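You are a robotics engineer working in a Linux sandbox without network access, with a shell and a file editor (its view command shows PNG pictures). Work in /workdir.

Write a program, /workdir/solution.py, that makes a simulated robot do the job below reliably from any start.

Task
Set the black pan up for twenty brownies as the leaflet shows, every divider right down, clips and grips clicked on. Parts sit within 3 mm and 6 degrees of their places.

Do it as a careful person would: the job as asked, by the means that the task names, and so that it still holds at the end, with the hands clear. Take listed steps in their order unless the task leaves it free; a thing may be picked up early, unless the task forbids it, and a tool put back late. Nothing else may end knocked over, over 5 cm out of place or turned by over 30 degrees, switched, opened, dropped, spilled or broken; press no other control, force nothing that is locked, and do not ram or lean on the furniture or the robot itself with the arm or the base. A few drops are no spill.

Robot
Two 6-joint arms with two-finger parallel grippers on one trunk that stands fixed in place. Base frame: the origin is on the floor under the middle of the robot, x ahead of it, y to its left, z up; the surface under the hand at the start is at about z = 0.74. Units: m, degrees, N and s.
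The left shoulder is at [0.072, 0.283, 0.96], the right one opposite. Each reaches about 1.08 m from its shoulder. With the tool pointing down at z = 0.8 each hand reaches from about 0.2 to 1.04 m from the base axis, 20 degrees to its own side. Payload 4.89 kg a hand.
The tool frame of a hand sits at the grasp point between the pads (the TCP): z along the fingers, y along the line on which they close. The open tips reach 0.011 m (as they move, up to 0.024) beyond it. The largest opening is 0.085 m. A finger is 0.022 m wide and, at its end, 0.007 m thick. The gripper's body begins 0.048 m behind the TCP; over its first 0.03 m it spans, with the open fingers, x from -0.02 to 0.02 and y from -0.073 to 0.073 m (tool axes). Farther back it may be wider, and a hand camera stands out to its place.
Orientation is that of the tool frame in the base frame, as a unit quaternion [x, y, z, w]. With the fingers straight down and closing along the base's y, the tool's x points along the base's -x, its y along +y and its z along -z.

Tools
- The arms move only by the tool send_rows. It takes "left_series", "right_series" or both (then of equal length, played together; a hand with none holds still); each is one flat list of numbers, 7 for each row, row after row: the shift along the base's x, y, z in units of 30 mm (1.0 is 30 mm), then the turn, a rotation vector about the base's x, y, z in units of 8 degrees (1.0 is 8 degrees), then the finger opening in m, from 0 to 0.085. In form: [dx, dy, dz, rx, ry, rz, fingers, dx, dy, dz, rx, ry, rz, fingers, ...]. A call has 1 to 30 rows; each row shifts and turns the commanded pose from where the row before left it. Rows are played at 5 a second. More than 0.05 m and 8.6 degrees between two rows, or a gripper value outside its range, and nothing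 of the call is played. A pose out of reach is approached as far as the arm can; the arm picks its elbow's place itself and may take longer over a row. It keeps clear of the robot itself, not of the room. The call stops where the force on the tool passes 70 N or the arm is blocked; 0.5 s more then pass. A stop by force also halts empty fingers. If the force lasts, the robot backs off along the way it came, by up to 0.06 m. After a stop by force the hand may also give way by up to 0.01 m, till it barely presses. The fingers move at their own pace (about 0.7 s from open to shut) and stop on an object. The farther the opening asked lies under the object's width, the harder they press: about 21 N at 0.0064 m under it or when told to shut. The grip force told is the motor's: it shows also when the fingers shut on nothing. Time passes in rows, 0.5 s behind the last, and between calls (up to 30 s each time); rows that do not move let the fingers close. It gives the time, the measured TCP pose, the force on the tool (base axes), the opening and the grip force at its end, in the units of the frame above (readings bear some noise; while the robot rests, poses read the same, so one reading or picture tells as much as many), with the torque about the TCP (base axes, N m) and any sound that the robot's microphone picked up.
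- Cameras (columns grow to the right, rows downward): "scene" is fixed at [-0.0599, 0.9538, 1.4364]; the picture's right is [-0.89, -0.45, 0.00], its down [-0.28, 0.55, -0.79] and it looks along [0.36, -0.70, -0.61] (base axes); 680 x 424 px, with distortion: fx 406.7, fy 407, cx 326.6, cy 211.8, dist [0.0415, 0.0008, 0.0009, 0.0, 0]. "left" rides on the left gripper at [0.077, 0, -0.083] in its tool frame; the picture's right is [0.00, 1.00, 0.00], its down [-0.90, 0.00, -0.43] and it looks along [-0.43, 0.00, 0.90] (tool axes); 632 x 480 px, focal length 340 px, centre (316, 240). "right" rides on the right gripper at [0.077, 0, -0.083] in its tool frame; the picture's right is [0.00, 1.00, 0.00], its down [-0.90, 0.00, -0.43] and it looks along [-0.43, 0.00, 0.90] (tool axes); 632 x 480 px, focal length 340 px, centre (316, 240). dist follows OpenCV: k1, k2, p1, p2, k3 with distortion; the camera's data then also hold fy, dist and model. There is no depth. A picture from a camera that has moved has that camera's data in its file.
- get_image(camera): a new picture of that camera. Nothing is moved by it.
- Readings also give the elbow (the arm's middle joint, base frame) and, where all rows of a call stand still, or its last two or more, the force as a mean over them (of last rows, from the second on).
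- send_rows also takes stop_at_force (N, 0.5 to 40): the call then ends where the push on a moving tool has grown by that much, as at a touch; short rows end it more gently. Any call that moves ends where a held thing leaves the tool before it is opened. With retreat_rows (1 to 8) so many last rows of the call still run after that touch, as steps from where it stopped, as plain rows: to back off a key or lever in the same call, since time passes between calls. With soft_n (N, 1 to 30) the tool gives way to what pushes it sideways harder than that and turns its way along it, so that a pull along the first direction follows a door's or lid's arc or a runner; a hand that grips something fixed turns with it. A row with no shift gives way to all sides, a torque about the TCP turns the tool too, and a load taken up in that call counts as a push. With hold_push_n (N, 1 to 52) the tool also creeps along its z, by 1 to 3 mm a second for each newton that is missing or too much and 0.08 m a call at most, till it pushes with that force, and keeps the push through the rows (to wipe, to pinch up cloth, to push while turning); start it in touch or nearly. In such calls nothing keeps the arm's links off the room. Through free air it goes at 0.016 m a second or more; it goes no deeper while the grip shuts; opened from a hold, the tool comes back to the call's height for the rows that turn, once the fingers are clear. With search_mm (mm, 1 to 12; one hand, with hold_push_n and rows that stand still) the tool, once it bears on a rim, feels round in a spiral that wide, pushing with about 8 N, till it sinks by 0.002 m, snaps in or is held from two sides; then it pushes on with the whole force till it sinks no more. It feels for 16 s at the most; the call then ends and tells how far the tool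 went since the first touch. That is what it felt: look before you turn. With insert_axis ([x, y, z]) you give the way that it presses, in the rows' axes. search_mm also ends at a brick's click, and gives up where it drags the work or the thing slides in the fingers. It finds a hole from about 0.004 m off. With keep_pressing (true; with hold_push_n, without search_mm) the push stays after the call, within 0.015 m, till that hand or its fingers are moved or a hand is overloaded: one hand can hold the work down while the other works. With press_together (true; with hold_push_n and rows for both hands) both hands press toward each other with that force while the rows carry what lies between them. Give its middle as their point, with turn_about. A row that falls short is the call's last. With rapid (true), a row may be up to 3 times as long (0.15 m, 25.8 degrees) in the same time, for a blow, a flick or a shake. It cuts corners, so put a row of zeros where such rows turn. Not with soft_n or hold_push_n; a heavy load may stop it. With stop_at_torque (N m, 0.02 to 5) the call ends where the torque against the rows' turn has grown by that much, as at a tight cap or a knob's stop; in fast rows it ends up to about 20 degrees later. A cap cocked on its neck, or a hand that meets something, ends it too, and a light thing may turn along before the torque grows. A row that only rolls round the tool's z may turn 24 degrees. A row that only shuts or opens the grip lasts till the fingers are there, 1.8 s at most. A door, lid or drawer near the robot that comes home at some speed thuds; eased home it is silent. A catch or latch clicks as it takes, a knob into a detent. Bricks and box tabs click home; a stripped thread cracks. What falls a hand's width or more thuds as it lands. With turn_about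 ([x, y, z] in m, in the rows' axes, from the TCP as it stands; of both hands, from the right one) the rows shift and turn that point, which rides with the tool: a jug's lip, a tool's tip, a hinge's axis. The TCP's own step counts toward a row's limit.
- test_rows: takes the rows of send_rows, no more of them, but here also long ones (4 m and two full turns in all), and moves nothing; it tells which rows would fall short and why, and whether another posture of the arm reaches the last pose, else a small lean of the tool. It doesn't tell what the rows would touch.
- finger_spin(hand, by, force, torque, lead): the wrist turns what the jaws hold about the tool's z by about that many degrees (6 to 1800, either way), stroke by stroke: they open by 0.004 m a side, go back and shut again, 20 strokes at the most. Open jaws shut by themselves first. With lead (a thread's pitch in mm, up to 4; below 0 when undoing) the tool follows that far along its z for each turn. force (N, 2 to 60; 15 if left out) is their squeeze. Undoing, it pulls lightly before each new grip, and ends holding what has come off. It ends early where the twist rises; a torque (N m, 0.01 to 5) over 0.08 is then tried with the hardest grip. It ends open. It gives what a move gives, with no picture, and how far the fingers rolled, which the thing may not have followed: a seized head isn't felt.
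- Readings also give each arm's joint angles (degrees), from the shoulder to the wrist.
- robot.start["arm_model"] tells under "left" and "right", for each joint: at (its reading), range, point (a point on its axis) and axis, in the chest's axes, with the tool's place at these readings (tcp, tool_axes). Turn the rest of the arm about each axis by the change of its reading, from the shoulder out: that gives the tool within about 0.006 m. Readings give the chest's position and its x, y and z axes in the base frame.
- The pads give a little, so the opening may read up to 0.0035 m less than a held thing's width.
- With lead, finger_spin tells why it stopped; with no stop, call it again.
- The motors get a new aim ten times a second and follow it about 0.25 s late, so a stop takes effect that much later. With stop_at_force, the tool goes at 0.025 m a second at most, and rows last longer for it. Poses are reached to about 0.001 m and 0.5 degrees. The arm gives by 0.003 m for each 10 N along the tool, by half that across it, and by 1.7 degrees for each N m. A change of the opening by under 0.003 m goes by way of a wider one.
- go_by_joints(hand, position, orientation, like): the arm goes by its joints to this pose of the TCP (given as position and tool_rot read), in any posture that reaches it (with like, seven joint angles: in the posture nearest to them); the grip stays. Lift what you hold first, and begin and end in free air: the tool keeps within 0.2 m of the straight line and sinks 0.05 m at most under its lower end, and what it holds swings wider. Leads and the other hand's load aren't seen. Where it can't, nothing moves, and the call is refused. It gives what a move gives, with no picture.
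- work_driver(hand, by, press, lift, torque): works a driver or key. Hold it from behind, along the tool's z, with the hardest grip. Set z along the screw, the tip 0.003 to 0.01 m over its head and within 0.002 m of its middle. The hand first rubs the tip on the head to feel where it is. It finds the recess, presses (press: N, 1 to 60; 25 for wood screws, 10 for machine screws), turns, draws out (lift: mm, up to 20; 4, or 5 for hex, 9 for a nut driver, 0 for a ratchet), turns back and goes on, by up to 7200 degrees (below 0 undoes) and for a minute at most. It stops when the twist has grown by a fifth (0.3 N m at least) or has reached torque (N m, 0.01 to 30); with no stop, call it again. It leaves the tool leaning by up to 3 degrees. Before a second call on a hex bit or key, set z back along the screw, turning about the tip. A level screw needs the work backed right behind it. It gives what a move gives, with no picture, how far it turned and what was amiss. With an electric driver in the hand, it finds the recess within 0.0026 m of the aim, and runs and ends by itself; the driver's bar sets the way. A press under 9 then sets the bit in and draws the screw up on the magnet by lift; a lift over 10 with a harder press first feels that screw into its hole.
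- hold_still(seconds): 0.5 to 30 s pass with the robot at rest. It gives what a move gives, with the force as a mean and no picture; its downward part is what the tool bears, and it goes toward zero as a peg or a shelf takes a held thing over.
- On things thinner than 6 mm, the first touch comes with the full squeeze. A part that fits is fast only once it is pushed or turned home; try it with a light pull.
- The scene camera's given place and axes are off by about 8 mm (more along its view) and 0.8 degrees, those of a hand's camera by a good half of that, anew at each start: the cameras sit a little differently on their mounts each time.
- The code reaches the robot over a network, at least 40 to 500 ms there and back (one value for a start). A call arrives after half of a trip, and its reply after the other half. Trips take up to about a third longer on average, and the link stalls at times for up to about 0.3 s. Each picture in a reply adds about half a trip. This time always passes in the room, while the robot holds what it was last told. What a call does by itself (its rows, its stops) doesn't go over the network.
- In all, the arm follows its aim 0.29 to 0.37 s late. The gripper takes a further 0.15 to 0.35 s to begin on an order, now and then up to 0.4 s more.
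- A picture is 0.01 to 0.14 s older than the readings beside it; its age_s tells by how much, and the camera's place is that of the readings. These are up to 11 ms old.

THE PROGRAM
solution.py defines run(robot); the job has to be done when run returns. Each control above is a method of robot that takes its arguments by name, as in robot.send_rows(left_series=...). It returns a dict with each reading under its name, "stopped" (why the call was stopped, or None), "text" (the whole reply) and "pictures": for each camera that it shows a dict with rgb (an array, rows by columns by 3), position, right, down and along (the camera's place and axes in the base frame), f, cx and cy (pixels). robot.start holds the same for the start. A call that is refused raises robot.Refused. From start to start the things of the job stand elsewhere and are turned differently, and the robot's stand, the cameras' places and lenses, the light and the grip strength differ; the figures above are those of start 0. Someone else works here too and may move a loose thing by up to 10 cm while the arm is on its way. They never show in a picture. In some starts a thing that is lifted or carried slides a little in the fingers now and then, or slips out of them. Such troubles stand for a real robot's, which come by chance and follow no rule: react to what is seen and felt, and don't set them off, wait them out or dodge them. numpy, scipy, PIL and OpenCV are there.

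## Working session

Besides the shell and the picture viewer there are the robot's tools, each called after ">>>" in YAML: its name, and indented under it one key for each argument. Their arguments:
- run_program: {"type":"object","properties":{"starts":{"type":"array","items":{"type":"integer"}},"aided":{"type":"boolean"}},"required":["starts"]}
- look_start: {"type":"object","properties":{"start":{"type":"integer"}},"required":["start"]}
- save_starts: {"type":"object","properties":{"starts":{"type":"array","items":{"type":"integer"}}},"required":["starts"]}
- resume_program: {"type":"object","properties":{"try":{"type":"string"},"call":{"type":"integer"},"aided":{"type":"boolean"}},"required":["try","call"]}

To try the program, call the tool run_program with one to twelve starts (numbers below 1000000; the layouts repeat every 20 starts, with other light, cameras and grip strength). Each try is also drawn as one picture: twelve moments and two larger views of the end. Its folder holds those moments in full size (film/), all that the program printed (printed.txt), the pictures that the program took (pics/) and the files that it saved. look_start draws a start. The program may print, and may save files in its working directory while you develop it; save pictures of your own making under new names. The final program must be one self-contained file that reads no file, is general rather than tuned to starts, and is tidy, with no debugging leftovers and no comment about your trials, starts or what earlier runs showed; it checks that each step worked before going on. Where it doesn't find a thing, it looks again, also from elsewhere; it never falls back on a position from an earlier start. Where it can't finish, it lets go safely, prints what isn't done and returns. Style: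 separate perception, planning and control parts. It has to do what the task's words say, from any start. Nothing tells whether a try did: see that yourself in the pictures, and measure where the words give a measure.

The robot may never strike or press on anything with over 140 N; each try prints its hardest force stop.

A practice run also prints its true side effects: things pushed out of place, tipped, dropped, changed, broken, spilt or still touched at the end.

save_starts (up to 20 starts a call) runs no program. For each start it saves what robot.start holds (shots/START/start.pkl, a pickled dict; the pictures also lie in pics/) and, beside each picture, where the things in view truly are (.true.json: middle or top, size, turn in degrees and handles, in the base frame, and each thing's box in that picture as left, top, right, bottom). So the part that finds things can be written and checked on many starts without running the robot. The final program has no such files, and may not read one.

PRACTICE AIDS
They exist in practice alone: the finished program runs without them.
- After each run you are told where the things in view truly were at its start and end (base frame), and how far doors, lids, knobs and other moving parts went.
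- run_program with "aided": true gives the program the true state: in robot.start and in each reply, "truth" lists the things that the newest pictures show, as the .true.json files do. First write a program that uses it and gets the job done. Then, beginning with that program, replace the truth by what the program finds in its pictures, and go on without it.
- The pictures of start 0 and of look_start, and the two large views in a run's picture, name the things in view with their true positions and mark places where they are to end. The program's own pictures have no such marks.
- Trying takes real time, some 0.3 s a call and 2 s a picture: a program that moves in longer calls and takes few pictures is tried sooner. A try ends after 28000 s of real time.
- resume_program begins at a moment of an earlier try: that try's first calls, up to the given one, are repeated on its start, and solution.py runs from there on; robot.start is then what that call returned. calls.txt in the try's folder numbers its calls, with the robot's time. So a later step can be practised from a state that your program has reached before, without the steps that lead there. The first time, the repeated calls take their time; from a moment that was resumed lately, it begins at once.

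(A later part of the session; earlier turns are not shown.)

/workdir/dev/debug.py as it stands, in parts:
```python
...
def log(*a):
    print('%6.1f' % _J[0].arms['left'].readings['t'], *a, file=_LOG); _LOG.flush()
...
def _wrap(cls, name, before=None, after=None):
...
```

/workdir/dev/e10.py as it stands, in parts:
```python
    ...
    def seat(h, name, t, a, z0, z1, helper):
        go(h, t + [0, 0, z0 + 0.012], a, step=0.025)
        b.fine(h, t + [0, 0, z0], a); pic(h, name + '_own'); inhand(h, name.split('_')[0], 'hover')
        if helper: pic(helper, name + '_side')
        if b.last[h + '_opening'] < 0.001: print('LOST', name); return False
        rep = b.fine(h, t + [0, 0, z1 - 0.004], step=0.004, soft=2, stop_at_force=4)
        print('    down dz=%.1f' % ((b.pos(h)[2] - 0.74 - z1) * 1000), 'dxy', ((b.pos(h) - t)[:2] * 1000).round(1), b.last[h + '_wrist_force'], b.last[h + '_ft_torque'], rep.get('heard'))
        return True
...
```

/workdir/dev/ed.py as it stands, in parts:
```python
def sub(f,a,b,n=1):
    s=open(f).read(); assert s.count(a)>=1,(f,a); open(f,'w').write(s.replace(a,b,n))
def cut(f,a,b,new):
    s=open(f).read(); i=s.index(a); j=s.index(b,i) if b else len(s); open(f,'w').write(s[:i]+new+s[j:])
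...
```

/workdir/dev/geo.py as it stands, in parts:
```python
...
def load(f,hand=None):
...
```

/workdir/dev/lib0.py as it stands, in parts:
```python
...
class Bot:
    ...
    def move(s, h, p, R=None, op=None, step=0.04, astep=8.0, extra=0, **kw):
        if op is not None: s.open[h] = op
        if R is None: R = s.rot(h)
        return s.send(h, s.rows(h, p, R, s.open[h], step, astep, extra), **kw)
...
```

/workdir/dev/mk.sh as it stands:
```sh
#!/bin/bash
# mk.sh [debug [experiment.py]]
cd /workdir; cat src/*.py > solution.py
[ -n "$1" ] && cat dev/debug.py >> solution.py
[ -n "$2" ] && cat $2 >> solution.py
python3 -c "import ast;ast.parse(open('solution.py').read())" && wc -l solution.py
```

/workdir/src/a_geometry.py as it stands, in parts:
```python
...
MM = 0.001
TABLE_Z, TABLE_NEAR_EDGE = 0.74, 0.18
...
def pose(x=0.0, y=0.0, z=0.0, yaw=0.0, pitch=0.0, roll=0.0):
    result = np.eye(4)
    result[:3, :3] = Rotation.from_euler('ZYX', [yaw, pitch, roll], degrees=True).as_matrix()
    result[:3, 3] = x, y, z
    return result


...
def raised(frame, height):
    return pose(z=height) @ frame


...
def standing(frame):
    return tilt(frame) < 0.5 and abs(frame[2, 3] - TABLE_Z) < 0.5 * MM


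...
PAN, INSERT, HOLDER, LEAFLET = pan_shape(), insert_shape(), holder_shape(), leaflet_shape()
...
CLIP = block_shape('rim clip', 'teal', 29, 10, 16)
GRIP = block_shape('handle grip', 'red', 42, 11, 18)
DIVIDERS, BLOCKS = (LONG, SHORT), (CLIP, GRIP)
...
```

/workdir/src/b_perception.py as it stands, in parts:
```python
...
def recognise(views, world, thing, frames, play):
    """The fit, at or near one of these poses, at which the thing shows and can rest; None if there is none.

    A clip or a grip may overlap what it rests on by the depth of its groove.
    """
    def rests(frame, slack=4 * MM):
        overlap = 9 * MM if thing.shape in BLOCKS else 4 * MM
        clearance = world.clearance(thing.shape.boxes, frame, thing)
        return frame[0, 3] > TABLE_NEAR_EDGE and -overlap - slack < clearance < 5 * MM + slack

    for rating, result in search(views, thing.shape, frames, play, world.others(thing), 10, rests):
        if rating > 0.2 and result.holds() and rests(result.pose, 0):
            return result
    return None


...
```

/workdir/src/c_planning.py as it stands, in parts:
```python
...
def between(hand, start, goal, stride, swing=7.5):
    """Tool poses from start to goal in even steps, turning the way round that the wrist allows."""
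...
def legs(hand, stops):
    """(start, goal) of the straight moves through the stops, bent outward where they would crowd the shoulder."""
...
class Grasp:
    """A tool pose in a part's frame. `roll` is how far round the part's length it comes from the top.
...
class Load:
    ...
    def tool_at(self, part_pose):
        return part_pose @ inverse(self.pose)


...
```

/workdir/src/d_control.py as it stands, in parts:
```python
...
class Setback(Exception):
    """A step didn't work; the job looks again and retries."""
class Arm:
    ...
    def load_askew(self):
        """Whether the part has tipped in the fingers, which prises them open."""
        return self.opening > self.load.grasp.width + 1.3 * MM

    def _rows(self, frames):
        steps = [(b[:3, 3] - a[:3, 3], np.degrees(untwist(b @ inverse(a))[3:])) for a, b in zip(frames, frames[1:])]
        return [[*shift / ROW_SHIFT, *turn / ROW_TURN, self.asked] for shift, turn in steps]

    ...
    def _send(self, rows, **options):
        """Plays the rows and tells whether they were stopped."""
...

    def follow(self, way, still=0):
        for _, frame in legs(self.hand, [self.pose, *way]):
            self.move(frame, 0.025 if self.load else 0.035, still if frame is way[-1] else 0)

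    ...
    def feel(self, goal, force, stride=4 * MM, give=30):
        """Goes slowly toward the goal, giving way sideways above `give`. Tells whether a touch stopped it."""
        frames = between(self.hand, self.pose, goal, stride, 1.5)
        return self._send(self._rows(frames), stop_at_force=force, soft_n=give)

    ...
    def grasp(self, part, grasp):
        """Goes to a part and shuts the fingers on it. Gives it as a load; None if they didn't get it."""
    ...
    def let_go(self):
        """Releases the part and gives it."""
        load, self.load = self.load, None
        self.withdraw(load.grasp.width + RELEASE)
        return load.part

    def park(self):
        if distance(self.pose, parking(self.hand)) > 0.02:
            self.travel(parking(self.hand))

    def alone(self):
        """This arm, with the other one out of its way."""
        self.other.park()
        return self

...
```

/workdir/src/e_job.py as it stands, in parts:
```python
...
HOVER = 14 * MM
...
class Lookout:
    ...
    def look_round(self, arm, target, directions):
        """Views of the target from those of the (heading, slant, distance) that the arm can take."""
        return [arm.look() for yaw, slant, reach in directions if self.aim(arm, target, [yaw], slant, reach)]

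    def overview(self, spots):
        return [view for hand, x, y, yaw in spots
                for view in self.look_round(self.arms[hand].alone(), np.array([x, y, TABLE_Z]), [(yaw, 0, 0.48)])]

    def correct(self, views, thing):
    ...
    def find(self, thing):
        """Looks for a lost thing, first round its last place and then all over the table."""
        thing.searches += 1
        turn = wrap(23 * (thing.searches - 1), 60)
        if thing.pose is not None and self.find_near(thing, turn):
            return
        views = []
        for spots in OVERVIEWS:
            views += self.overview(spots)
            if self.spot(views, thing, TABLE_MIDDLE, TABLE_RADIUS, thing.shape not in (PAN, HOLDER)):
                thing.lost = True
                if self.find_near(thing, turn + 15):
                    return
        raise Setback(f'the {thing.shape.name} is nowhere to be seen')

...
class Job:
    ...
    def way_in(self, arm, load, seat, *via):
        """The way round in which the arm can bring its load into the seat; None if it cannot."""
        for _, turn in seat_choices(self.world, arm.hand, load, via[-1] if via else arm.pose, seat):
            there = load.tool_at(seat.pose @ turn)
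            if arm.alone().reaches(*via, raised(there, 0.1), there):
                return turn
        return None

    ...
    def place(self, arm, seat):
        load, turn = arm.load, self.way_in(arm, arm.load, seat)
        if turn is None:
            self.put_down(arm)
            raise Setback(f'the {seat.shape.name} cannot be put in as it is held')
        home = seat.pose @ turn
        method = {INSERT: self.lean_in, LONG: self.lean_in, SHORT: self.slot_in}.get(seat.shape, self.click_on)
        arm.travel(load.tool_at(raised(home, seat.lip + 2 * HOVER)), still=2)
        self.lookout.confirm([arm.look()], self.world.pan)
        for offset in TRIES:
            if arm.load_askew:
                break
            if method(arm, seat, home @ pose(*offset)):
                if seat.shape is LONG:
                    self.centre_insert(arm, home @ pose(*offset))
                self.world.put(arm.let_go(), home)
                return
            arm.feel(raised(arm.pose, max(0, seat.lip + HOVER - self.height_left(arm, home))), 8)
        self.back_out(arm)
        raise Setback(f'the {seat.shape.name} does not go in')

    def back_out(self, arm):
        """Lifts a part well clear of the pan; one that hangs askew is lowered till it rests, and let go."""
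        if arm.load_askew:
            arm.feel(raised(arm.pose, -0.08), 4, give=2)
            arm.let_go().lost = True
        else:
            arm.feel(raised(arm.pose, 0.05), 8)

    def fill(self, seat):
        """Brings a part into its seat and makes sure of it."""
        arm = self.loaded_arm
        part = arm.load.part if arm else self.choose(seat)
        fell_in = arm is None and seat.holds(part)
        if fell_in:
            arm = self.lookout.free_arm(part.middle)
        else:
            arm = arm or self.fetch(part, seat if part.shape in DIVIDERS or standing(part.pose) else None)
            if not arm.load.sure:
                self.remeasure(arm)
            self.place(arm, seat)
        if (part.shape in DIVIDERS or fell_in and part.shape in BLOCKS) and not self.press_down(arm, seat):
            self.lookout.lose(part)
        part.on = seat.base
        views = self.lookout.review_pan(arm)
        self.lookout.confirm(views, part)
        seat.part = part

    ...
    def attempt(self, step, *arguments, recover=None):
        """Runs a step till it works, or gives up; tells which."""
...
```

View /workdir/dev/v.png

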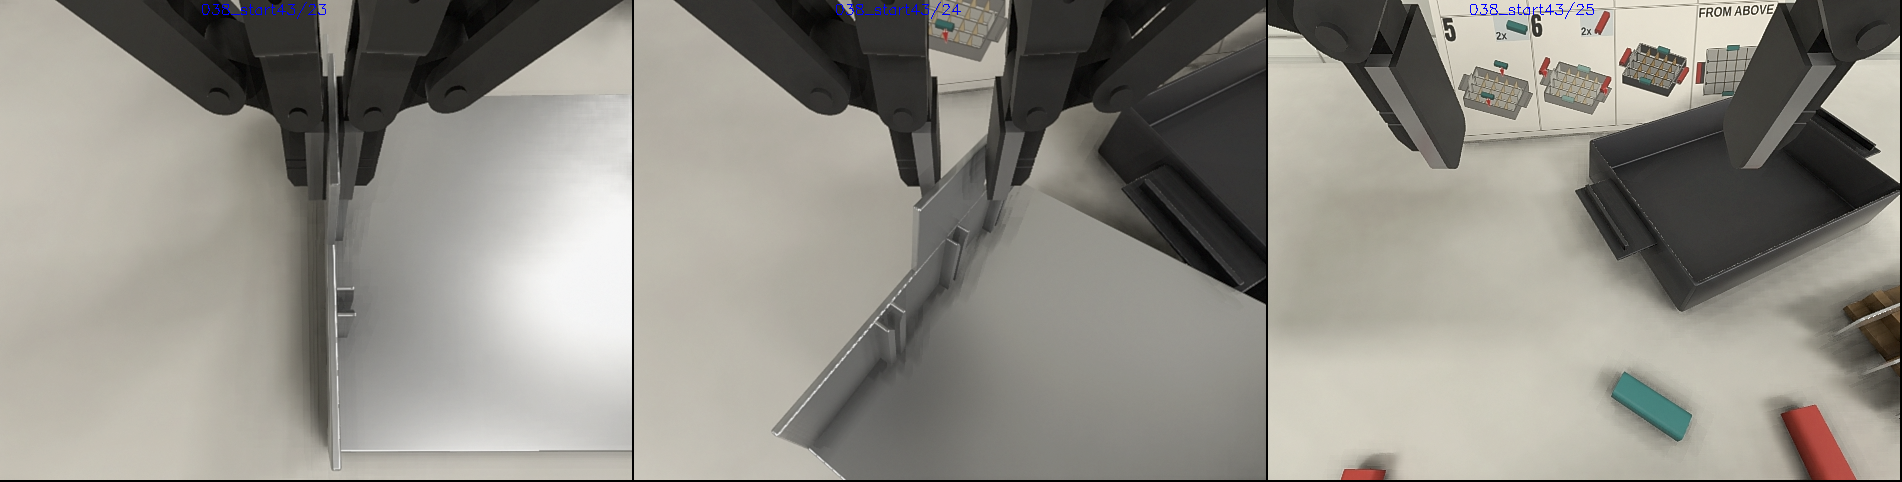

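```bash
cd /workdir && python3 - <<'E'
exec(open('/workdir/dev/ed.py').read())
sub(d,"self.load.grasp.width + 1.3 * MM","self.load.grasp.width + MM")
sub(d,"""    def follow(self, way, still=0):
        for _, frame in legs(self.hand, [self.pose, *way]):
""","""    def carry_warily(self, goal):
        \"\"\"Carries a load that can sag in short stretches, and sets it down where it does so or meets something.\"\"\"
        for frame in between(self.hand, self.pose, goal, 0.04, 15)[1:]:
            touched = self._send(self._rows(between(self.hand, self.pose, frame, 5 * MM, 2)), stop_at_force=2.5)
            if touched or self.load_askew:
                raise Setback(f'the {self.set_down().shape.name} has shifted in the fingers')

    def follow(self, way, still=0):
        for _, frame in legs(self.hand, [self.pose, *way]):
            if self.load and self.load.part.shape is INSERT:
                self.carry_warily(frame)
""")
sub(d,"""    def park(self):""","""    def set_down(self):
        \"\"\"Lowers the part on the spot till it rests, releases it and gives it; it has to be looked for then.\"\"\"
        self.feel(raised(self.pose, TABLE_Z + 0.03 - self.pose[2, 3]), 4, give=2)
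        part = self.let_go()
        part.lost = True
        return part

    def park(self):""")
sub(d,"""                raise Setback(f'the {self.set_down().shape.name} has shifted in the fingers')
""","""                part = self.set_down()
                raise Setback(f'the {part.shape.name} has shifted in the fingers')
""")
cut(e,"    def back_out(self, arm):","    def fill(self, seat):","")
sub(e,"""        self.back_out(arm)
""","""        if arm.load_askew:
            arm.set_down()
        else:
            arm.feel(raised(arm.pose, 0.05), 8)
""")
sub(e,"""        return [view for hand, x, y, yaw in spots
                for view in self.look_round(self.arms[hand].alone(), np.array([x, y, TABLE_Z]), [(yaw, 0, 0.48)])]
""","""        views = []
        for hand, x, y, yaw in spots:
            arm = self.arms[hand].other if self.arms[hand].load else self.arms[hand]
            views += self.look_round(arm.alone(), np.array([x, y, TABLE_Z]), [(yaw, 0, 0.48)])
        return views
""")
sub(p,"""    A clip or a grip may overlap what it rests on by the depth of its groove.
    \"\"\"
    def rests(frame, slack=4 * MM):
        overlap = 9 * MM if thing.shape in BLOCKS else 4 * MM
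""","""    A clip or a grip may overlap what it rests on by the depth of its groove; the pan is unmistakable anywhere.
    \"\"\"
    def rests(frame, slack=4 * MM):
        overlap = {CLIP: 9 * MM, GRIP: 9 * MM, PAN: np.inf}.get(thing.shape, 4 * MM)
""")
E
sed -n '/def place/,/def fill/p' src/e_job.py; cat dev/ed.py
cat > dev/x_sag.py <<'E'

# the insert held far higher than believed, as after a long slide, from some point of the carry on
_pick1 = Job.pick; _place1 = Job.place
_SL = []
def _pick(self, arm, part, grasp):
    if part.shape is not INSERT or not _SL or not standing(part.pose) or _SL[0][2]: return _pick1(self, arm, part, grasp)
    s = _SL[0][0] * MM; _SL[0][2] = True
    high = Grasp(raised(grasp.frame, s), grasp.width, grasp.opening, grasp.roll, grasp.cost, grasp.grope)
    _pick1(self, arm, part, high)
    arm.load.grasp = grasp; arm.load.pose = arm.load.pose @ pose(z=s)
def _place(self, arm, seat):
    if _SL and _SL[0][2]:
        s, share, _ = _SL.pop(0); load = arm.load
        log('TRIAL slide', s, 'share', share)
        if share:
            goal = load.tool_at(raised(seat.pose @ self.way_in(arm, load, seat), seat.lip + 2 * HOVER))
            fr = between(arm.hand, raised(arm.pose, goal[2, 3] - arm.pose[2, 3]), goal, 0.01); mid = fr[int(share * (len(fr) - 1))]
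            arm.move(raised(fr[0], 0.09), 0.015); arm.move(raised(mid, 0.09), 0.015); arm.feel(mid, 6)
            log('  there', arm.opening)
    _place1(self, arm, seat)
Job.pick = _pick; Job.place = _place
_wrap(Arm, 'set_down', lambda self: log('  set_down', self.opening, self.readings['stopped'], self.readings[self.hand + '_wrist_force'], self.readings[self.hand + '_ft_torque']))
def experiment(job, robot):
    rng = np.random.default_rng(int(robot.start['pictures']['left']['rgb'].astype(np.int64).sum() % 100003))
    _SL.extend([[int(rng.integers(17, 26)), 0, False], [int(rng.integers(17, 26)), round(rng.uniform(0.3, 1), 2), False]])
    job.attempt(job.lookout.survey)
    print(job.attempt(job.fill, job.seats[0], recover=job.recover))
E
awk 'length>120{print FILENAME": "FNR": "length}' src/*.py; dev/mk.sh d dev/x_sag.py
```

```text
    def place(self, arm, seat):
        load, turn = arm.load, self.way_in(arm, arm.load, seat)
        if turn is None:
            self.put_down(arm)
            raise Setback(f'the {seat.shape.name} cannot be put in as it is held')
        home = seat.pose @ turn
        method = {INSERT: self.lean_in, LONG: self.lean_in, SHORT: self.slot_in}.get(seat.shape, self.click_on)
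        arm.travel(load.tool_at(raised(home, seat.lip + 2 * HOVER)), still=2)
        self.lookout.confirm([arm.look()], self.world.pan)
        for offset in TRIES:
            if arm.load_askew:
                break
            if method(arm, seat, home @ pose(*offset)):
                if seat.shape is LONG:
                    self.centre_insert(arm, home @ pose(*offset))
                self.world.put(arm.let_go(), home)
                return
            arm.feel(raised(arm.pose, max(0, seat.lip + HOVER - self.height_left(arm, home))), 8)
        if arm.load_askew:
            arm.set_down()
        else:
            arm.feel(raised(arm.pose, 0.05), 8)
        raise Setback(f'the {seat.shape.name} does not go in')

    def fill(self, seat):
def sub(f,a,b,n=1):
    s=open(f).read(); assert s.count(a)>=1,(f,a); open(f,'w').write(s.replace(a,b,n))
def cut(f,a,b,new):
    s=open(f).read(); i=s.index(a); j=s.index(b,i) if b else len(s); open(f,'w').write(s[:i]+new+s[j:])
g,p,c,d,e=['/workdir/src/%s.py'%n for n in ('a_geometry','b_perception','c_planning','d_control','e_job')]
1896 solution.py
```

```bash
cd /workdir; ls; wc -l src/*.py; cat dev/x_sag.py; cat dev/mk.sh
```

```text
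dev
pics
runs
shots
solution.py
src
start0
  315 src/a_geometry.py
  479 src/b_perception.py
  330 src/c_planning.py
  184 src/d_control.py
  478 src/e_job.py
 1786 total

# the insert held far higher than believed, as after a long slide, from some point of the carry on
_pick1 = Job.pick; _place1 = Job.place
_SL = []
def _pick(self, arm, part, grasp):
    if part.shape is not INSERT or not _SL or not standing(part.pose) or _SL[0][2]: return _pick1(self, arm, part, grasp)
    s = _SL[0][0] * MM; _SL[0][2] = True
    high = Grasp(raised(grasp.frame, s), grasp.width, grasp.opening, grasp.roll, grasp.cost, grasp.grope)
    _pick1(self, arm, part, high)
    arm.load.grasp = grasp; arm.load.pose = arm.load.pose @ pose(z=s)
def _place(self, arm, seat):
    if _SL and _SL[0][2]:
        s, share, _ = _SL.pop(0); load = arm.load
        log('TRIAL slide', s, 'share', share)
        if share:
            goal = load.tool_at(raised(seat.pose @ self.way_in(arm, load, seat), seat.lip + 2 * HOVER))
            fr = between(arm.hand, raised(arm.pose, goal[2, 3] - arm.pose[2, 3]), goal, 0.01); mid = fr[int(share * (len(fr) - 1))]
            arm.move(raised(fr[0], 0.09), 0.015); arm.move(raised(mid, 0.09), 0.015); arm.feel(mid, 6)
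            log('  there', arm.opening)
    _place1(self, arm, seat)
Job.pick = _pick; Job.place = _place
_wrap(Arm, 'set_down', lambda self: log('  set_down', self.opening, self.readings['stopped'], self.readings[self.hand + '_wrist_force'], self.readings[self.hand + '_ft_torque']))
def experiment(job, robot):
    rng = np.random.default_rng(int(robot.start['pictures']['left']['rgb'].astype(np.int64).sum() % 100003))
    _SL.extend([[int(rng.integers(17, 26)), 0, False], [int(rng.integers(17, 26)), round(rng.uniform(0.3, 1), 2), False]])
    job.attempt(job.lookout.survey)
    print(job.attempt(job.fill, job.seats[0], recover=job.recover))
#!/bin/bash
# mk.sh [debug [experiment.py]]
cd /workdir; cat src/*.py > solution.py
[ -n "$1" ] && cat dev/debug.py >> solution.py
[ -n "$2" ] && cat $2 >> solution.py
python3 -c "import ast;ast.parse(open('solution.py').read())" && wc -l solution.py
```

```bash
cd /workdir; cat src/d_control.py
```

```text
# ======================================================================================
# Control
# ======================================================================================

WIDE_OPEN = 0.085
ROW_SHIFT, ROW_TURN, MOST_ROWS = 0.03, 8, 30


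class Setback(Exception):
    """A step didn't work; the job looks again and retries."""


class Arm:
    """One arm with its gripper and camera. `readings` is shared with the other arm."""

    def __init__(self, robot, hand, readings, world):
        self.robot, self.hand, self.readings, self.world = robot, hand, readings, world
        self.camera, self.other, self.load = Camera(), None, None
        self.asked = min(WIDE_OPEN, self.opening)
        self.sounds, self.dropped = '', False

    @property
    def pose(self):
        frame = pose(*self.readings[self.hand + '_position'])
        frame[:3, :3] = Rotation.from_quat(self.readings[self.hand + '_tool_rot']).as_matrix()
        return frame

    @property
    def opening(self):
        return self.readings[self.hand + '_opening']

    @property
    def load_askew(self):
        """Whether the part has tipped in the fingers, which prises them open."""
        return self.opening > self.load.grasp.width + MM

    def _rows(self, frames):
        steps = [(b[:3, 3] - a[:3, 3], np.degrees(untwist(b @ inverse(a))[3:])) for a, b in zip(frames, frames[1:])]
        return [[*shift / ROW_SHIFT, *turn / ROW_TURN, self.asked] for shift, turn in steps]

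    def _series(self, rows):
        return {self.hand + '_series': [float(value) for row in rows for value in row]}

    def _send(self, rows, **options):
        """Plays the rows and tells whether they were stopped."""
        stopped = None
        while rows and not stopped:
            reply = self.robot.send_rows(**self._series(rows[:MOST_ROWS]), **options)
            self.readings.update(reply)
            self.sounds += str(reply.get('heard') or '')
            stopped, rows = reply['stopped'], rows[MOST_ROWS:]
        self.dropped = 'left the tool' in (stopped or '')
        self._track_load()
        return bool(stopped)

    def _track_load(self):
        if self.load:
            part = self.load.part
            self.world.put(part, self.pose @ self.load.pose)
            if self.dropped or not self.load.grasp.holds(min(self.opening, self.load.grasp.width)):
                self.load, part.lost = None, True
                raise Setback(f'the {part.shape.name} slipped out of the fingers')

    def check_load(self):
        """Makes sure that the part is still in the fingers."""
        self._send(self._rows([self.pose] * 2))

    def reaches(self, *goals):
        """Whether the tool can pass through these poses, one after the other."""
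        rows = [row for leg in legs(self.hand, [self.pose, *goals])
                for row in self._rows(between(self.hand, *leg, 0.4, 70))]
        try:
            return 'fall short' not in self.robot.test_rows(**self._series(rows))['text']
        except self.robot.Refused:
            return False

    def move(self, goal, stride=0.03, still=0):
        """Goes straight to the goal through free air."""
        if self._send(self._rows(between(self.hand, self.pose, goal, stride) + [goal] * still)) and self.dropped:
            self._send(self._rows(between(self.hand, self.pose, goal, stride) + [goal] * still))
        if distance(self.pose, goal) > 0.012 or angle(self.pose, goal) > 4:
            raise Setback(f'the {self.hand} hand fell short of its goal')

    def way_to(self, goal):
        """Waypoints that lead round whatever is in the way; None if the arm cannot follow them."""
        way = route(self.world, self.hand, self.pose, goal, max(self.asked, self.opening), self.load)
        return way if self.reaches(*way) else None

    def carry_warily(self, goal):
        """Carries a load that can sag in short stretches, and sets it down where it does so or meets something."""
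        for frame in between(self.hand, self.pose, goal, 0.04, 15)[1:]:
            touched = self._send(self._rows(between(self.hand, self.pose, frame, 5 * MM, 2)), stop_at_force=2.5)
            if touched or self.load_askew:
                part = self.set_down()
                raise Setback(f'the {part.shape.name} has shifted in the fingers')

    def follow(self, way, still=0):
        for _, frame in legs(self.hand, [self.pose, *way]):
            if self.load and self.load.part.shape is INSERT:
                self.carry_warily(frame)
            self.move(frame, 0.025 if self.load else 0.035, still if frame is way[-1] else 0)

    def travel(self, goal, still=0):
        way = self.way_to(goal)
        if way is None:
            raise Setback(f'the {self.hand} hand has no way to its goal')
        self.follow(way, still)

    def settle(self, goal):
        """Closes in on a near goal till the readings agree with it."""
        for _ in range(3):
            if distance(self.pose, goal) < 0.8 * MM and angle(self.pose, goal) < 0.3:
                return
            self._send(self._rows(between(self.hand, self.pose, goal, 5 * MM, 1.5) + [goal]), soft_n=30)

    def feel(self, goal, force, stride=4 * MM, give=30):
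        """Goes slowly toward the goal, giving way sideways above `give`. Tells whether a touch stopped it."""
        frames = between(self.hand, self.pose, goal, stride, 1.5)
        return self._send(self._rows(frames), stop_at_force=force, soft_n=give)

    def wipe(self, shift, push):
        """Shifts the fingertips while they press on what they touch."""
        frames = [self.pose] * 4 + between(self.hand, self.pose, pose(*shift) @ self.pose, 4 * MM)
        self._send(self._rows(frames), hold_push_n=push, soft_n=15)

    def grip(self, opening):
        self.asked = float(opening)
        self._send(self._rows([self.pose] * 2))

    def grasp(self, part, grasp):
        """Goes to a part and shuts the fingers on it. Gives it as a load; None if they didn't get it."""
        tool = part.pose @ grasp.frame
        self.asked = grasp.opening
        self.travel(tool @ pose(z=-APPROACH))
        self.settle(tool @ pose(z=-APPROACH + 5 * MM))
        if grasp.grope:
            self.feel(tool @ pose(z=-2 * grasp.grope), 5)
            self.feel(tool @ pose(z=grasp.grope), 3, stride=MM)
        else:
            self.feel(tool, 5)
        if distance(self.pose, tool) > 3 * MM + grasp.grope:
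            return None
        tool = self.pose
        self.grip(grasp.width - 7 * MM if grasp.grope else 0)
        if not grasp.holds(self.opening):
            return None
        load = Load(part, grasp, grasp.squared(inverse(tool) @ part.pose))
        self.world.put(part, self.pose @ load.pose)
        return load

    def withdraw(self, opening, length=APPROACH):
        """Opens the fingers and draws them back."""
        self.grip(opening)
        self.move(self.pose @ pose(z=-length), 0.015)

    def let_go(self):
        """Releases the part and gives it."""
        load, self.load = self.load, None
        self.withdraw(load.grasp.width + RELEASE)
        return load.part

    def set_down(self):
        """Lowers the part on the spot till it rests, releases it and gives it; it has to be looked for then."""
        self.feel(raised(self.pose, TABLE_Z + 0.03 - self.pose[2, 3]), 4, give=2)
        part = self.let_go()
        part.lost = True
        return part

    def park(self):
        if distance(self.pose, parking(self.hand)) > 0.02:
            self.travel(parking(self.hand))

    def alone(self):
        """This arm, with the other one out of its way."""
        self.other.park()
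        return self

    def look(self):
        reply = self.robot.get_image(camera=self.hand)
        self.readings.update(reply)
        return View(self.camera, reply['pictures'][self.hand], self.pose[:3, 3], self.opening,
                    (self.other.pose, gripper_boxes(self.other.opening)))
```

```bash
cd /workdir; cat src/e_job.py
```

```text
# ======================================================================================
# The job
# ======================================================================================

ATTEMPTS, MOST_INSPECTIONS = 12, 3
TRIES = np.array([(0, 0), (0, 1.3), (0, -1.3), (1.5, 0), (-1.5, 0), (0, 2.6), (0, -2.6)]) * MM
HOVER = 14 * MM
END_PLAY = 1 * MM


class Lookout:
    """Takes the pictures and keeps the world's poses up to date."""

    def __init__(self, world, arms, seats):
        self.world, self.arms, self.seats = world, arms, seats

    def free_arm(self, place):
        """An arm with nothing in its hand, on the place's side if possible, with the other one parked."""
        arm = min(self.arms.values(), key=lambda arm: (arm.load is not None, SIDE[arm.hand] * (0.05 - place[1])))
        return arm.alone()

    def aim(self, arm, target, yaws, slant, reach):
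        """Turns the camera on the target along the first heading that the arm can take; tells whether it could."""
        arm.asked = arm.asked if arm.load else WIDE_OPEN
        for extra, yaw in itertools.product((0, 0.07), yaws):
            tool = viewpoint(target, yaw, slant, reach + extra)
            if np.isfinite(strain(arm.hand, tool)) and self.world.clearance(gripper_boxes(WIDE_OPEN), tool) > 0.03:
                way = arm.way_to(tool)
                if way:
                    arm.follow(way, still=2)
                    return True
        return False

    def look_round(self, arm, target, directions):
        """Views of the target from those of the (heading, slant, distance) that the arm can take."""
        return [arm.look() for yaw, slant, reach in directions if self.aim(arm, target, [yaw], slant, reach)]

    def overview(self, spots):
        views = []
        for hand, x, y, yaw in spots:
            arm = self.arms[hand].other if self.arms[hand].load else self.arms[hand]
            views += self.look_round(arm.alone(), np.array([x, y, TABLE_Z]), [(yaw, 0, 0.48)])
        return views

    def correct(self, views, thing):
        """Corrects the pose of a thing that stands on the table or in its base; tells whether it shows there."""
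        play = IN_ITS_BASE if thing.on else STANDING
        result = best_fit(views, thing.shape, thing.pose, play, self.world.others(thing))
        if result.holds():
            self.world.put(thing, result.pose)
        return result.holds()

    def refit(self, views, thing):
        if not self.correct(views, thing):
            self.lose(thing)

    def confirm(self, views, thing):
        """Makes sure that whatever the views show of a thing is where it should be."""
        result = fit(views, thing.shape, thing.pose, BARELY, self.world.others(thing), reaches=(4, 3, 2))
        if result.count >= 25 and result.support < 0.25:
            self.lose(thing)

    def lose(self, thing):
        thing.lost, thing.on = True, None
        raise Setback(f'the {thing.shape.name} is not where it was')

    def spot(self, views, thing, centre, radius, fallen=False):
        """Searches the views for a thing that stands on the table, or has fallen; tells whether it shows."""
        if fallen:
            seats = [seat.pose for seat in self.seats if seat.shape is thing.shape and seat.base.known]
            frame = any_pose(views, self.world, thing, centre, radius, seats)
        else:
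            frame = standing_pose(views, self.world, thing, centre, radius)
        if frame is not None:
            self.world.put(thing, frame if thing.pose is None else nearest_turn(frame, thing.pose))
        return frame is not None

    def find_near(self, thing, turn):
        """Looks for a thing from all round its last place; `turn` varies the viewpoints."""
        place, fallen = np.r_[thing.middle[:2], TABLE_Z + 0.025], thing.shape not in (PAN, HOLDER)
        views = self.look_round(self.free_arm(place), place, turned(ALL_ROUND, turn))
        for base in (self.world.pan, self.world.holder):
            if base.known and np.linalg.norm(base.middle - place) < 0.22:
                self.correct(views, base)
        return any(self.spot(views, thing, place, radius, fallen) for radius in (0.12, 0.22))

    def find(self, thing):
        """Looks for a lost thing, first round its last place and then all over the table."""
        thing.searches += 1
        turn = wrap(23 * (thing.searches - 1), 60)
        if thing.pose is not None and self.find_near(thing, turn):
            return
        views = []
        for spots in OVERVIEWS:
            views += self.overview(spots)
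            if self.spot(views, thing, TABLE_MIDDLE, TABLE_RADIUS, thing.shape not in (PAN, HOLDER)):
                thing.lost = True
                if self.find_near(thing, turn + 15):
                    return
        raise Setback(f'the {thing.shape.name} is nowhere to be seen')

    def calibrate(self):
        """Finds the pan and fits both cameras' mounts to views of it from all sides. Gives all the views."""
        overviews = []
        for spots in OVERVIEWS:
            overviews += self.overview(spots)
            for _, rough in search(overviews, PAN, standing_poses(overviews, PAN, TABLE_MIDDLE, 0.3), number=3)[:1]:
                middle = apply(rough.pose, PAN.middle)
                directions = turned(CALIBRATION_VIEWS, across(rough.pose))
                views = [view for hand in ('right', 'left')
                         for view in self.look_round(self.arms[hand].alone(), middle, directions)]
                result = fit(views + overviews, PAN, rough.pose, reaches=(14, 10, 6, 4, 3, 2, 2), calibrate=True)
                if result.holds(0.75):
                    self.world.put(self.world.pan, result.pose)
                    return overviews, views
                for arm in self.arms.values():
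                    arm.camera.mount = np.eye(4)
        raise Setback('the pan is nowhere to be seen')

    def survey(self):
        """Finds everything that the job needs, and the leaflet that it has to keep clear of."""
        world = self.world
        overviews, close_views = self.calibrate()
        frame = leaflet_pose(overviews[1:2] + close_views[1::2])
        if frame is not None:
            world.put(world.leaflet, frame)
        for thing in world.things:
            if thing.lost and thing.shape in (HOLDER, INSERT, *BLOCKS):
                if not self.spot(overviews, thing, TABLE_MIDDLE, TABLE_RADIUS):
                    self.find(thing)
        self.read_holder()
        world.note_worktop()

    def read_holder(self):
        """Notes which slots hold the brass dividers and which the steel ones."""
        world, holder = self.world, self.world.holder
        views = self.look_round(self.free_arm(holder.middle), holder.middle, turned(HOLDER_VIEWS, across(holder.pose)))
        self.refit(views, holder)
        slots = sorted((holder.pose @ slot for slot in holder_slots()), key=lambda slot: brassiness(views, slot))
        for divider, slot in zip([thing for thing in world.things if thing.shape in DIVIDERS], slots):
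            world.put(divider, slot)
            divider.on = holder
        self.refit(views, holder)

    def review_pan(self, arm):
        """Measures the pan and the insert in it from above, and gives the views."""
        pan, insert = self.world.pan, self.world.insert
        if not self.aim(arm, pan.middle, [across(pan.pose) + turn for turn in (0, 90, -90)], 5, 0.3):
            raise Setback('the pan cannot be seen from above')
        views = [arm.look()]
        self.refit(views, pan)
        if insert.on is pan:
            self.correct(views, insert)
        return views

    def inspect(self, arm):
        """Shows a held divider to the other hand's camera, to learn how it sits in the fingers."""
        load = arm.load
        shown = [pose(*MEETING_PLACE, yaw) @ pose(*-load.part.shape.middle) for yaw in (0, 180)]
        shown = min(shown, key=lambda frame: strain(arm.hand, load.tool_at(frame)))
        arm.alone().travel(load.tool_at(shown), still=2)
        views = self.look_round(arm.other, load.part.middle, turned(INSPECTION_VIEWS, 90 * SIDE[arm.hand]))
        arm.alone()
        self.correct_load(views, arm)

    def correct_load(self, views, arm):
        """Learns from the other hand's views how a part sits in the fingers."""
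        arm.check_load()
        load = arm.load
        play = IN_THE_FINGERS[[0, 2, 1, 3, 5, 4]] if load.grasp.roll % 180 else IN_THE_FINGERS
        result = best_fit(views, load.part.shape, load.part.pose, play, self.world.others(load.part))
        if result.holds(0.5):
            load.pose = load.grasp.squared(inverse(arm.pose) @ result.pose)
            self.world.put(load.part, arm.pose @ load.pose)


class Job:
    def __init__(self, robot):
        self.world, readings = World(), dict(robot.start)
        left, right = (Arm(robot, hand, readings, self.world) for hand in HANDS)
        left.other, right.other = right, left
        self.arms = {'left': left, 'right': right}
        self.seats = leaflet_steps(self.world)
        self.lookout = Lookout(self.world, self.arms, self.seats)

    @property
    def loaded_arm(self):
        return next((arm for arm in self.arms.values() if arm.load), None)

    # Taking ----------------------------------------------------------------------------

    def choose(self, seat):
        """The free part for a seat: one that has strayed goes first, else the nearest."""
        taken = [other.part for other in self.seats]
        free = [thing for thing in self.world.things if thing.shape is seat.shape and thing not in taken]
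        return min(free, key=lambda thing: (thing.on is not None, distance(thing.pose, seat.pose)))

    def way_in(self, arm, load, seat, *via):
        """The way round in which the arm can bring its load into the seat; None if it cannot."""
        for _, turn in seat_choices(self.world, arm.hand, load, via[-1] if via else arm.pose, seat):
            there = load.tool_at(seat.pose @ turn)
            if arm.alone().reaches(*via, raised(there, 0.1), there):
                return turn
        return None

    def fetch(self, part, seat=None):
        """Gets a part into a hand with a grasp that is fit for work, and for the seat if one is given."""
        choices = pick_choices(self.world, part)

        def way_there(grasp):
            tool = part.pose @ grasp.frame
            return raised(tool, 0.08), tool, raised(tool, 0.08)

        for _, hand, grasp in [choice for choice in choices if choice[2].fit_for_work][:30]:
            arm, load, way = self.arms[hand], Load(part, grasp, inverse(grasp.frame)), way_there(grasp)
            if arm.alone().reaches(*way) if seat is None else self.way_in(arm, load, seat, *way) is not None:
                self.pick(arm, part, grasp)
                return arm
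        relays = [(cost + more, self.arms[hand], grasp, frame, second) for cost, hand, grasp in choices[:60]
                  for more, frame, second in handover_choices(hand, self.arms[hand].other.hand, part.shape, grasp)[:2]]
        for _, arm, grasp, frame, second in cheapest_first(relays)[:30]:
            if arm.alone().reaches(*way_there(grasp), frame @ grasp.frame) and arm.other.reaches(frame @ second.frame):
                self.pick(arm, part, grasp)
                self.hand_over(arm, frame, second)
                return arm.other
        self.draw_clear(part)
        self.lookout.lose(part)

    def draw_clear(self, part):
        """Presses the shut fingertips lightly on a part that is hemmed in, and draws it into the open."""
        for hand, tool, shift in itertools.islice(drag_choices(self.world, part), 30):
            arm, before = self.arms[hand], tool @ pose(z=-APPROACH)
            if arm.alone().reaches(raised(before, 0.08), tool, pose(*shift) @ tool):
                arm.asked = 0
                arm.travel(before)
                arm.feel(raised(tool, 3 * MM), 3)
                arm.feel(raised(tool, -8 * MM), 4, stride=MM)
                arm.wipe(shift, 5)
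                arm.move(raised(arm.pose, 8 * MM))
                arm.withdraw(0)
                self.world.put(part, pose(*shift) @ part.pose)
                return

    def pick(self, arm, part, grasp):
        lookout, witness = self.lookout, part.on or part
        at_rest = witness.shape not in DIVIDERS and standing(witness.pose)
        yaw, reach = heading(part.pose @ grasp.frame @ FINGERS_DOWN), 0.19 if witness.shape in BLOCKS else 0.33
        if at_rest and lookout.aim(arm, witness.middle, [yaw, 0, yaw + 180], 10, reach):
            lookout.refit([arm.look()], witness)
        try:
            load = arm.grasp(part, grasp)
            if load is None:
                lookout.lose(part)
            if at_rest:
                lookout.confirm([arm.look()], witness)
        except Setback:
            part.failed_grasps.append(grasp)
            arm.withdraw(grasp.opening)
            raise
        load.sure, part.on, arm.load = at_rest, None, load
        arm.feel(raised(arm.pose, 0.02), 15)

    def hand_over(self, giver, frame, grasp):
        """Holds the part out at a pose, where the other hand takes it with the grasp."""
        taker, part = giver.other, giver.load.part
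        giver.travel(giver.load.tool_at(frame))
        taker.asked = grasp.opening
        taker.travel(part.pose @ grasp.frame @ pose(z=-0.12), still=2)
        if part.shape in BLOCKS:
            self.lookout.correct_load([taker.look()], giver)
        load = taker.grasp(part, grasp)
        if load is None:
            taker.withdraw(grasp.opening, 0.12)
            giver.check_load()
            raise Setback(f'the {part.shape.name} could not be handed over')
        opening, giver.load, taker.load = giver.load.grasp.opening, None, load
        giver.withdraw(opening, 0.12)

    def put_down(self, arm):
        """Sets whatever the arm holds on a free place on the table."""
        load = arm.load
        for _, frame in itertools.islice(rest_choices(self.world, arm.hand, load, arm.pose), 30):
            tool = load.tool_at(frame)
            if arm.alone().reaches(raised(tool, 0.1), tool):
                arm.travel(raised(tool, 2 * HOVER))
                arm.feel(raised(tool, -8 * MM), 4 if load.part.shape is INSERT else 3, stride=2 * MM)
                arm.let_go().lost = True
                return
        raise Setback(f'there is no place to put the {load.part.shape.name} down')

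    # Seating ---------------------------------------------------------------------------

    def height_left(self, arm, home):
        return (inverse(home) @ arm.pose @ arm.load.pose)[2, 3]

    def gauge(self, arm, seat, home):
        """Learns how far the insert has slid in the fingers by touching the pan's rim with the held end."""
        load = arm.load
        over_rim = home @ pose(np.sign(load.grasp.frame[0, 3]) * 6 * MM, 0, seat.lip)
        arm.settle(load.tool_at(raised(over_rim, 2 * HOVER)))
        if arm.feel(load.tool_at(raised(over_rim, -HOVER)), 4, stride=2 * MM):
            load.pose = load.pose @ pose(z=seat.lip - self.height_left(arm, home))

    def lean_in(self, arm, seat, home):
        """Dips one end in, the insert's by a corner, feels for the wall at that end, levels the part and lowers it."""
        load, shape = arm.load, seat.shape
        end = -1 if load.grasp.frame[0, 3] > 0 else 1
        roll, aside = (3, 2.5 * MM) if shape is INSERT else (0, 0)
        dipped, short = seat.lip - 5 * MM, (2 if load.sure else 3.5) * MM

        def tool(offset, pitch=5, roll=0):
            return load.tool_at(tipped(home, shape, end, offset, pitch, roll))

        if shape is INSERT:
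            self.gauge(arm, seat, home)
        arm.settle(tool((-short, -aside, seat.lip + HOVER), roll=roll))
        if arm.feel(tool((-short, -aside, dipped), roll=roll), 2, stride=2 * MM):
            return False
        if aside:
            arm.feel(tool((-short, 0.8 * aside, dipped), roll=roll), 3, stride=1.5 * MM)
            if arm.feel(tool((-short, 0.8 * aside, dipped)), 2, stride=2 * MM):
                return False
        arm.feel(tool((6 * MM, 0, dipped)), 2.2, stride=0.6 * MM)
        corner = apply(inverse(home) @ arm.pose @ load.pose, [end * shape.high[0], 0, 0])
        shift = end * corner[0] - shape.high[0] + 0.2 * MM
        if arm.feel(tool((shift, 0, dipped), pitch=0), 3, stride=2 * MM):
            return False
        arm.feel(tool((shift, 0, -4 * MM), pitch=0), 4, give=2)
        return self.height_left(arm, home) < 13 * MM

    def centre_insert(self, arm, home):
        """Draws the insert off the pan's wall to the middle, by means of a long divider that is held in its slots."""
        insert = self.world.insert.pose
        centred = nearest_turn(self.seats[0].pose, insert) @ inverse(insert) @ home
        centred = raised(centred, self.height_left(arm, home) + 0.5 * MM)
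        side = np.sign((inverse(centred) @ arm.load.part.pose)[0, 3])
        for along in (-side * END_PLAY, 0):
            arm.feel(arm.load.tool_at(centred @ pose(along)), 5, stride=MM)

    def slot_in(self, arm, seat, home):
        """Lowers a short divider till the fingers stand on the long ones; it drops the rest when let go."""
        arm.settle(arm.load.tool_at(raised(home, seat.lip + HOVER)))
        arm.feel(arm.load.tool_at(raised(home, 14 * MM)), 4, give=2)
        return self.height_left(arm, home) < 28 * MM

    def click_on(self, arm, seat, home):
        """Presses a clip or a grip on till it snaps; where no snap is heard, a light pull tells."""
        arm.settle(arm.load.tool_at(raised(home, seat.lip + HOVER)))
        arm.sounds = ''
        arm.feel(arm.load.tool_at(raised(home, -8 * MM)), 9, stride=2 * MM, give=2)
        if 'snap' in arm.sounds:
            return True
        arm.feel(raised(arm.pose, 2 * MM), 15)
        return arm.feel(raised(arm.pose, 8 * MM), 4, stride=MM)

    def press_down(self, arm, seat):
        """Presses on a part with the shut fingers; tells whether it is right down."""
        tool = nearest_turn(seat.pose @ pose(z=seat.shape.size[2] + tip_reach(0)) @ FINGERS_DOWN, arm.pose)
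        if not np.isfinite(strain(arm.hand, tool)):
            tool = tool @ HALF_TURN
        aside = np.linalg.norm((arm.pose - tool)[:2, 3])
        if aside > 4 * MM or distance(arm.pose, tool) > 2 * APPROACH or angle(arm.pose, tool) > 5:
            arm.travel(raised(tool, APPROACH / 2))
        arm.grip(0)
        arm.feel(raised(tool, -4 * MM), 6 if seat.shape in DIVIDERS else 9, give=2)
        height = arm.pose[2, 3] - tool[2, 3]
        arm.move(raised(arm.pose, APPROACH))
        return abs(height) < 2.2 * MM

    def place(self, arm, seat):
        load, turn = arm.load, self.way_in(arm, arm.load, seat)
        if turn is None:
            self.put_down(arm)
            raise Setback(f'the {seat.shape.name} cannot be put in as it is held')
        home = seat.pose @ turn
        method = {INSERT: self.lean_in, LONG: self.lean_in, SHORT: self.slot_in}.get(seat.shape, self.click_on)
        arm.travel(load.tool_at(raised(home, seat.lip + 2 * HOVER)), still=2)
        self.lookout.confirm([arm.look()], self.world.pan)
        for offset in TRIES:
            if arm.load_askew:
                break
            if method(arm, seat, home @ pose(*offset)):
                if seat.shape is LONG:
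                    self.centre_insert(arm, home @ pose(*offset))
                self.world.put(arm.let_go(), home)
                return
            arm.feel(raised(arm.pose, max(0, seat.lip + HOVER - self.height_left(arm, home))), 8)
        if arm.load_askew:
            arm.set_down()
        else:
            arm.feel(raised(arm.pose, 0.05), 8)
        raise Setback(f'the {seat.shape.name} does not go in')

    def fill(self, seat):
        """Brings a part into its seat and makes sure of it."""
        arm = self.loaded_arm
        part = arm.load.part if arm else self.choose(seat)
        fell_in = arm is None and seat.holds(part)
        if fell_in:
            arm = self.lookout.free_arm(part.middle)
        else:
            arm = arm or self.fetch(part, seat if part.shape in DIVIDERS or standing(part.pose) else None)
            if not arm.load.sure:
                self.remeasure(arm)
            self.place(arm, seat)
        if (part.shape in DIVIDERS or fell_in and part.shape in BLOCKS) and not self.press_down(arm, seat):
            self.lookout.lose(part)
        part.on = seat.base
        views = self.lookout.review_pan(arm)
        self.lookout.confirm(views, part)
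        seat.part = part

    # Recovering ------------------------------------------------------------------------

    def remeasure(self, arm):
        """Learns how a part sits in the hand: a well held divider is inspected, anything else is taken afresh."""
        load = arm.load
        if load.part.shape in DIVIDERS and load.grasp.fit_for_work and load.inspections < MOST_INSPECTIONS:
            load.inspections += 1
            self.lookout.inspect(arm)
        else:
            self.put_down(arm)
            raise Setback(f'the {load.part.shape.name} has to be taken afresh')

    def recover(self):
        """After a setback: finds what is lost and measures the pan again."""
        for thing in self.world.things:
            if thing.lost and thing is not self.world.leaflet:
                self.lookout.find(thing)
        if self.loaded_arm:
            self.loaded_arm.load.sure = False
        self.lookout.review_pan(self.lookout.free_arm(self.world.pan.middle))

    def attempt(self, step, *arguments, recover=None):
        """Runs a step till it works, or gives up; tells which."""
        for count in range(ATTEMPTS):
            try:
                if count and recover:
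                    recover()
                step(*arguments)
                return True
            except Setback as setback:
                print('Setback:', setback)
        return False

    def check_all(self):
        """Looks at the finished pan; a part that doesn't show in its seat is seen to again."""
        views = self.lookout.review_pan(self.lookout.free_arm(self.world.pan.middle))
        for seat in self.seats:
            try:
                if seat.part is None:
                    self.fill(seat)
                else:
                    self.lookout.confirm(views, seat.part)
            except Setback:
                seat.part = None
                raise

    def leave(self):
        """Frees the hands and takes them clear of the work."""
        if self.loaded_arm:
            self.put_down(self.loaded_arm)
        for arm in self.arms.values():
            arm.park()

    def run(self):
        done = (self.attempt(self.lookout.survey)
                and all(self.attempt(self.fill, seat, recover=self.recover) for seat in self.seats)
                and self.attempt(self.check_all, recover=self.recover))
        self.attempt(self.leave)
        missing = [seat.shape.name for seat in self.seats if seat.part is None]
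        print('The pan is set up.' if done else 'Not done: ' + (', '.join(missing) or 'the last check'))


def run(robot):
    Job(robot).run()
```

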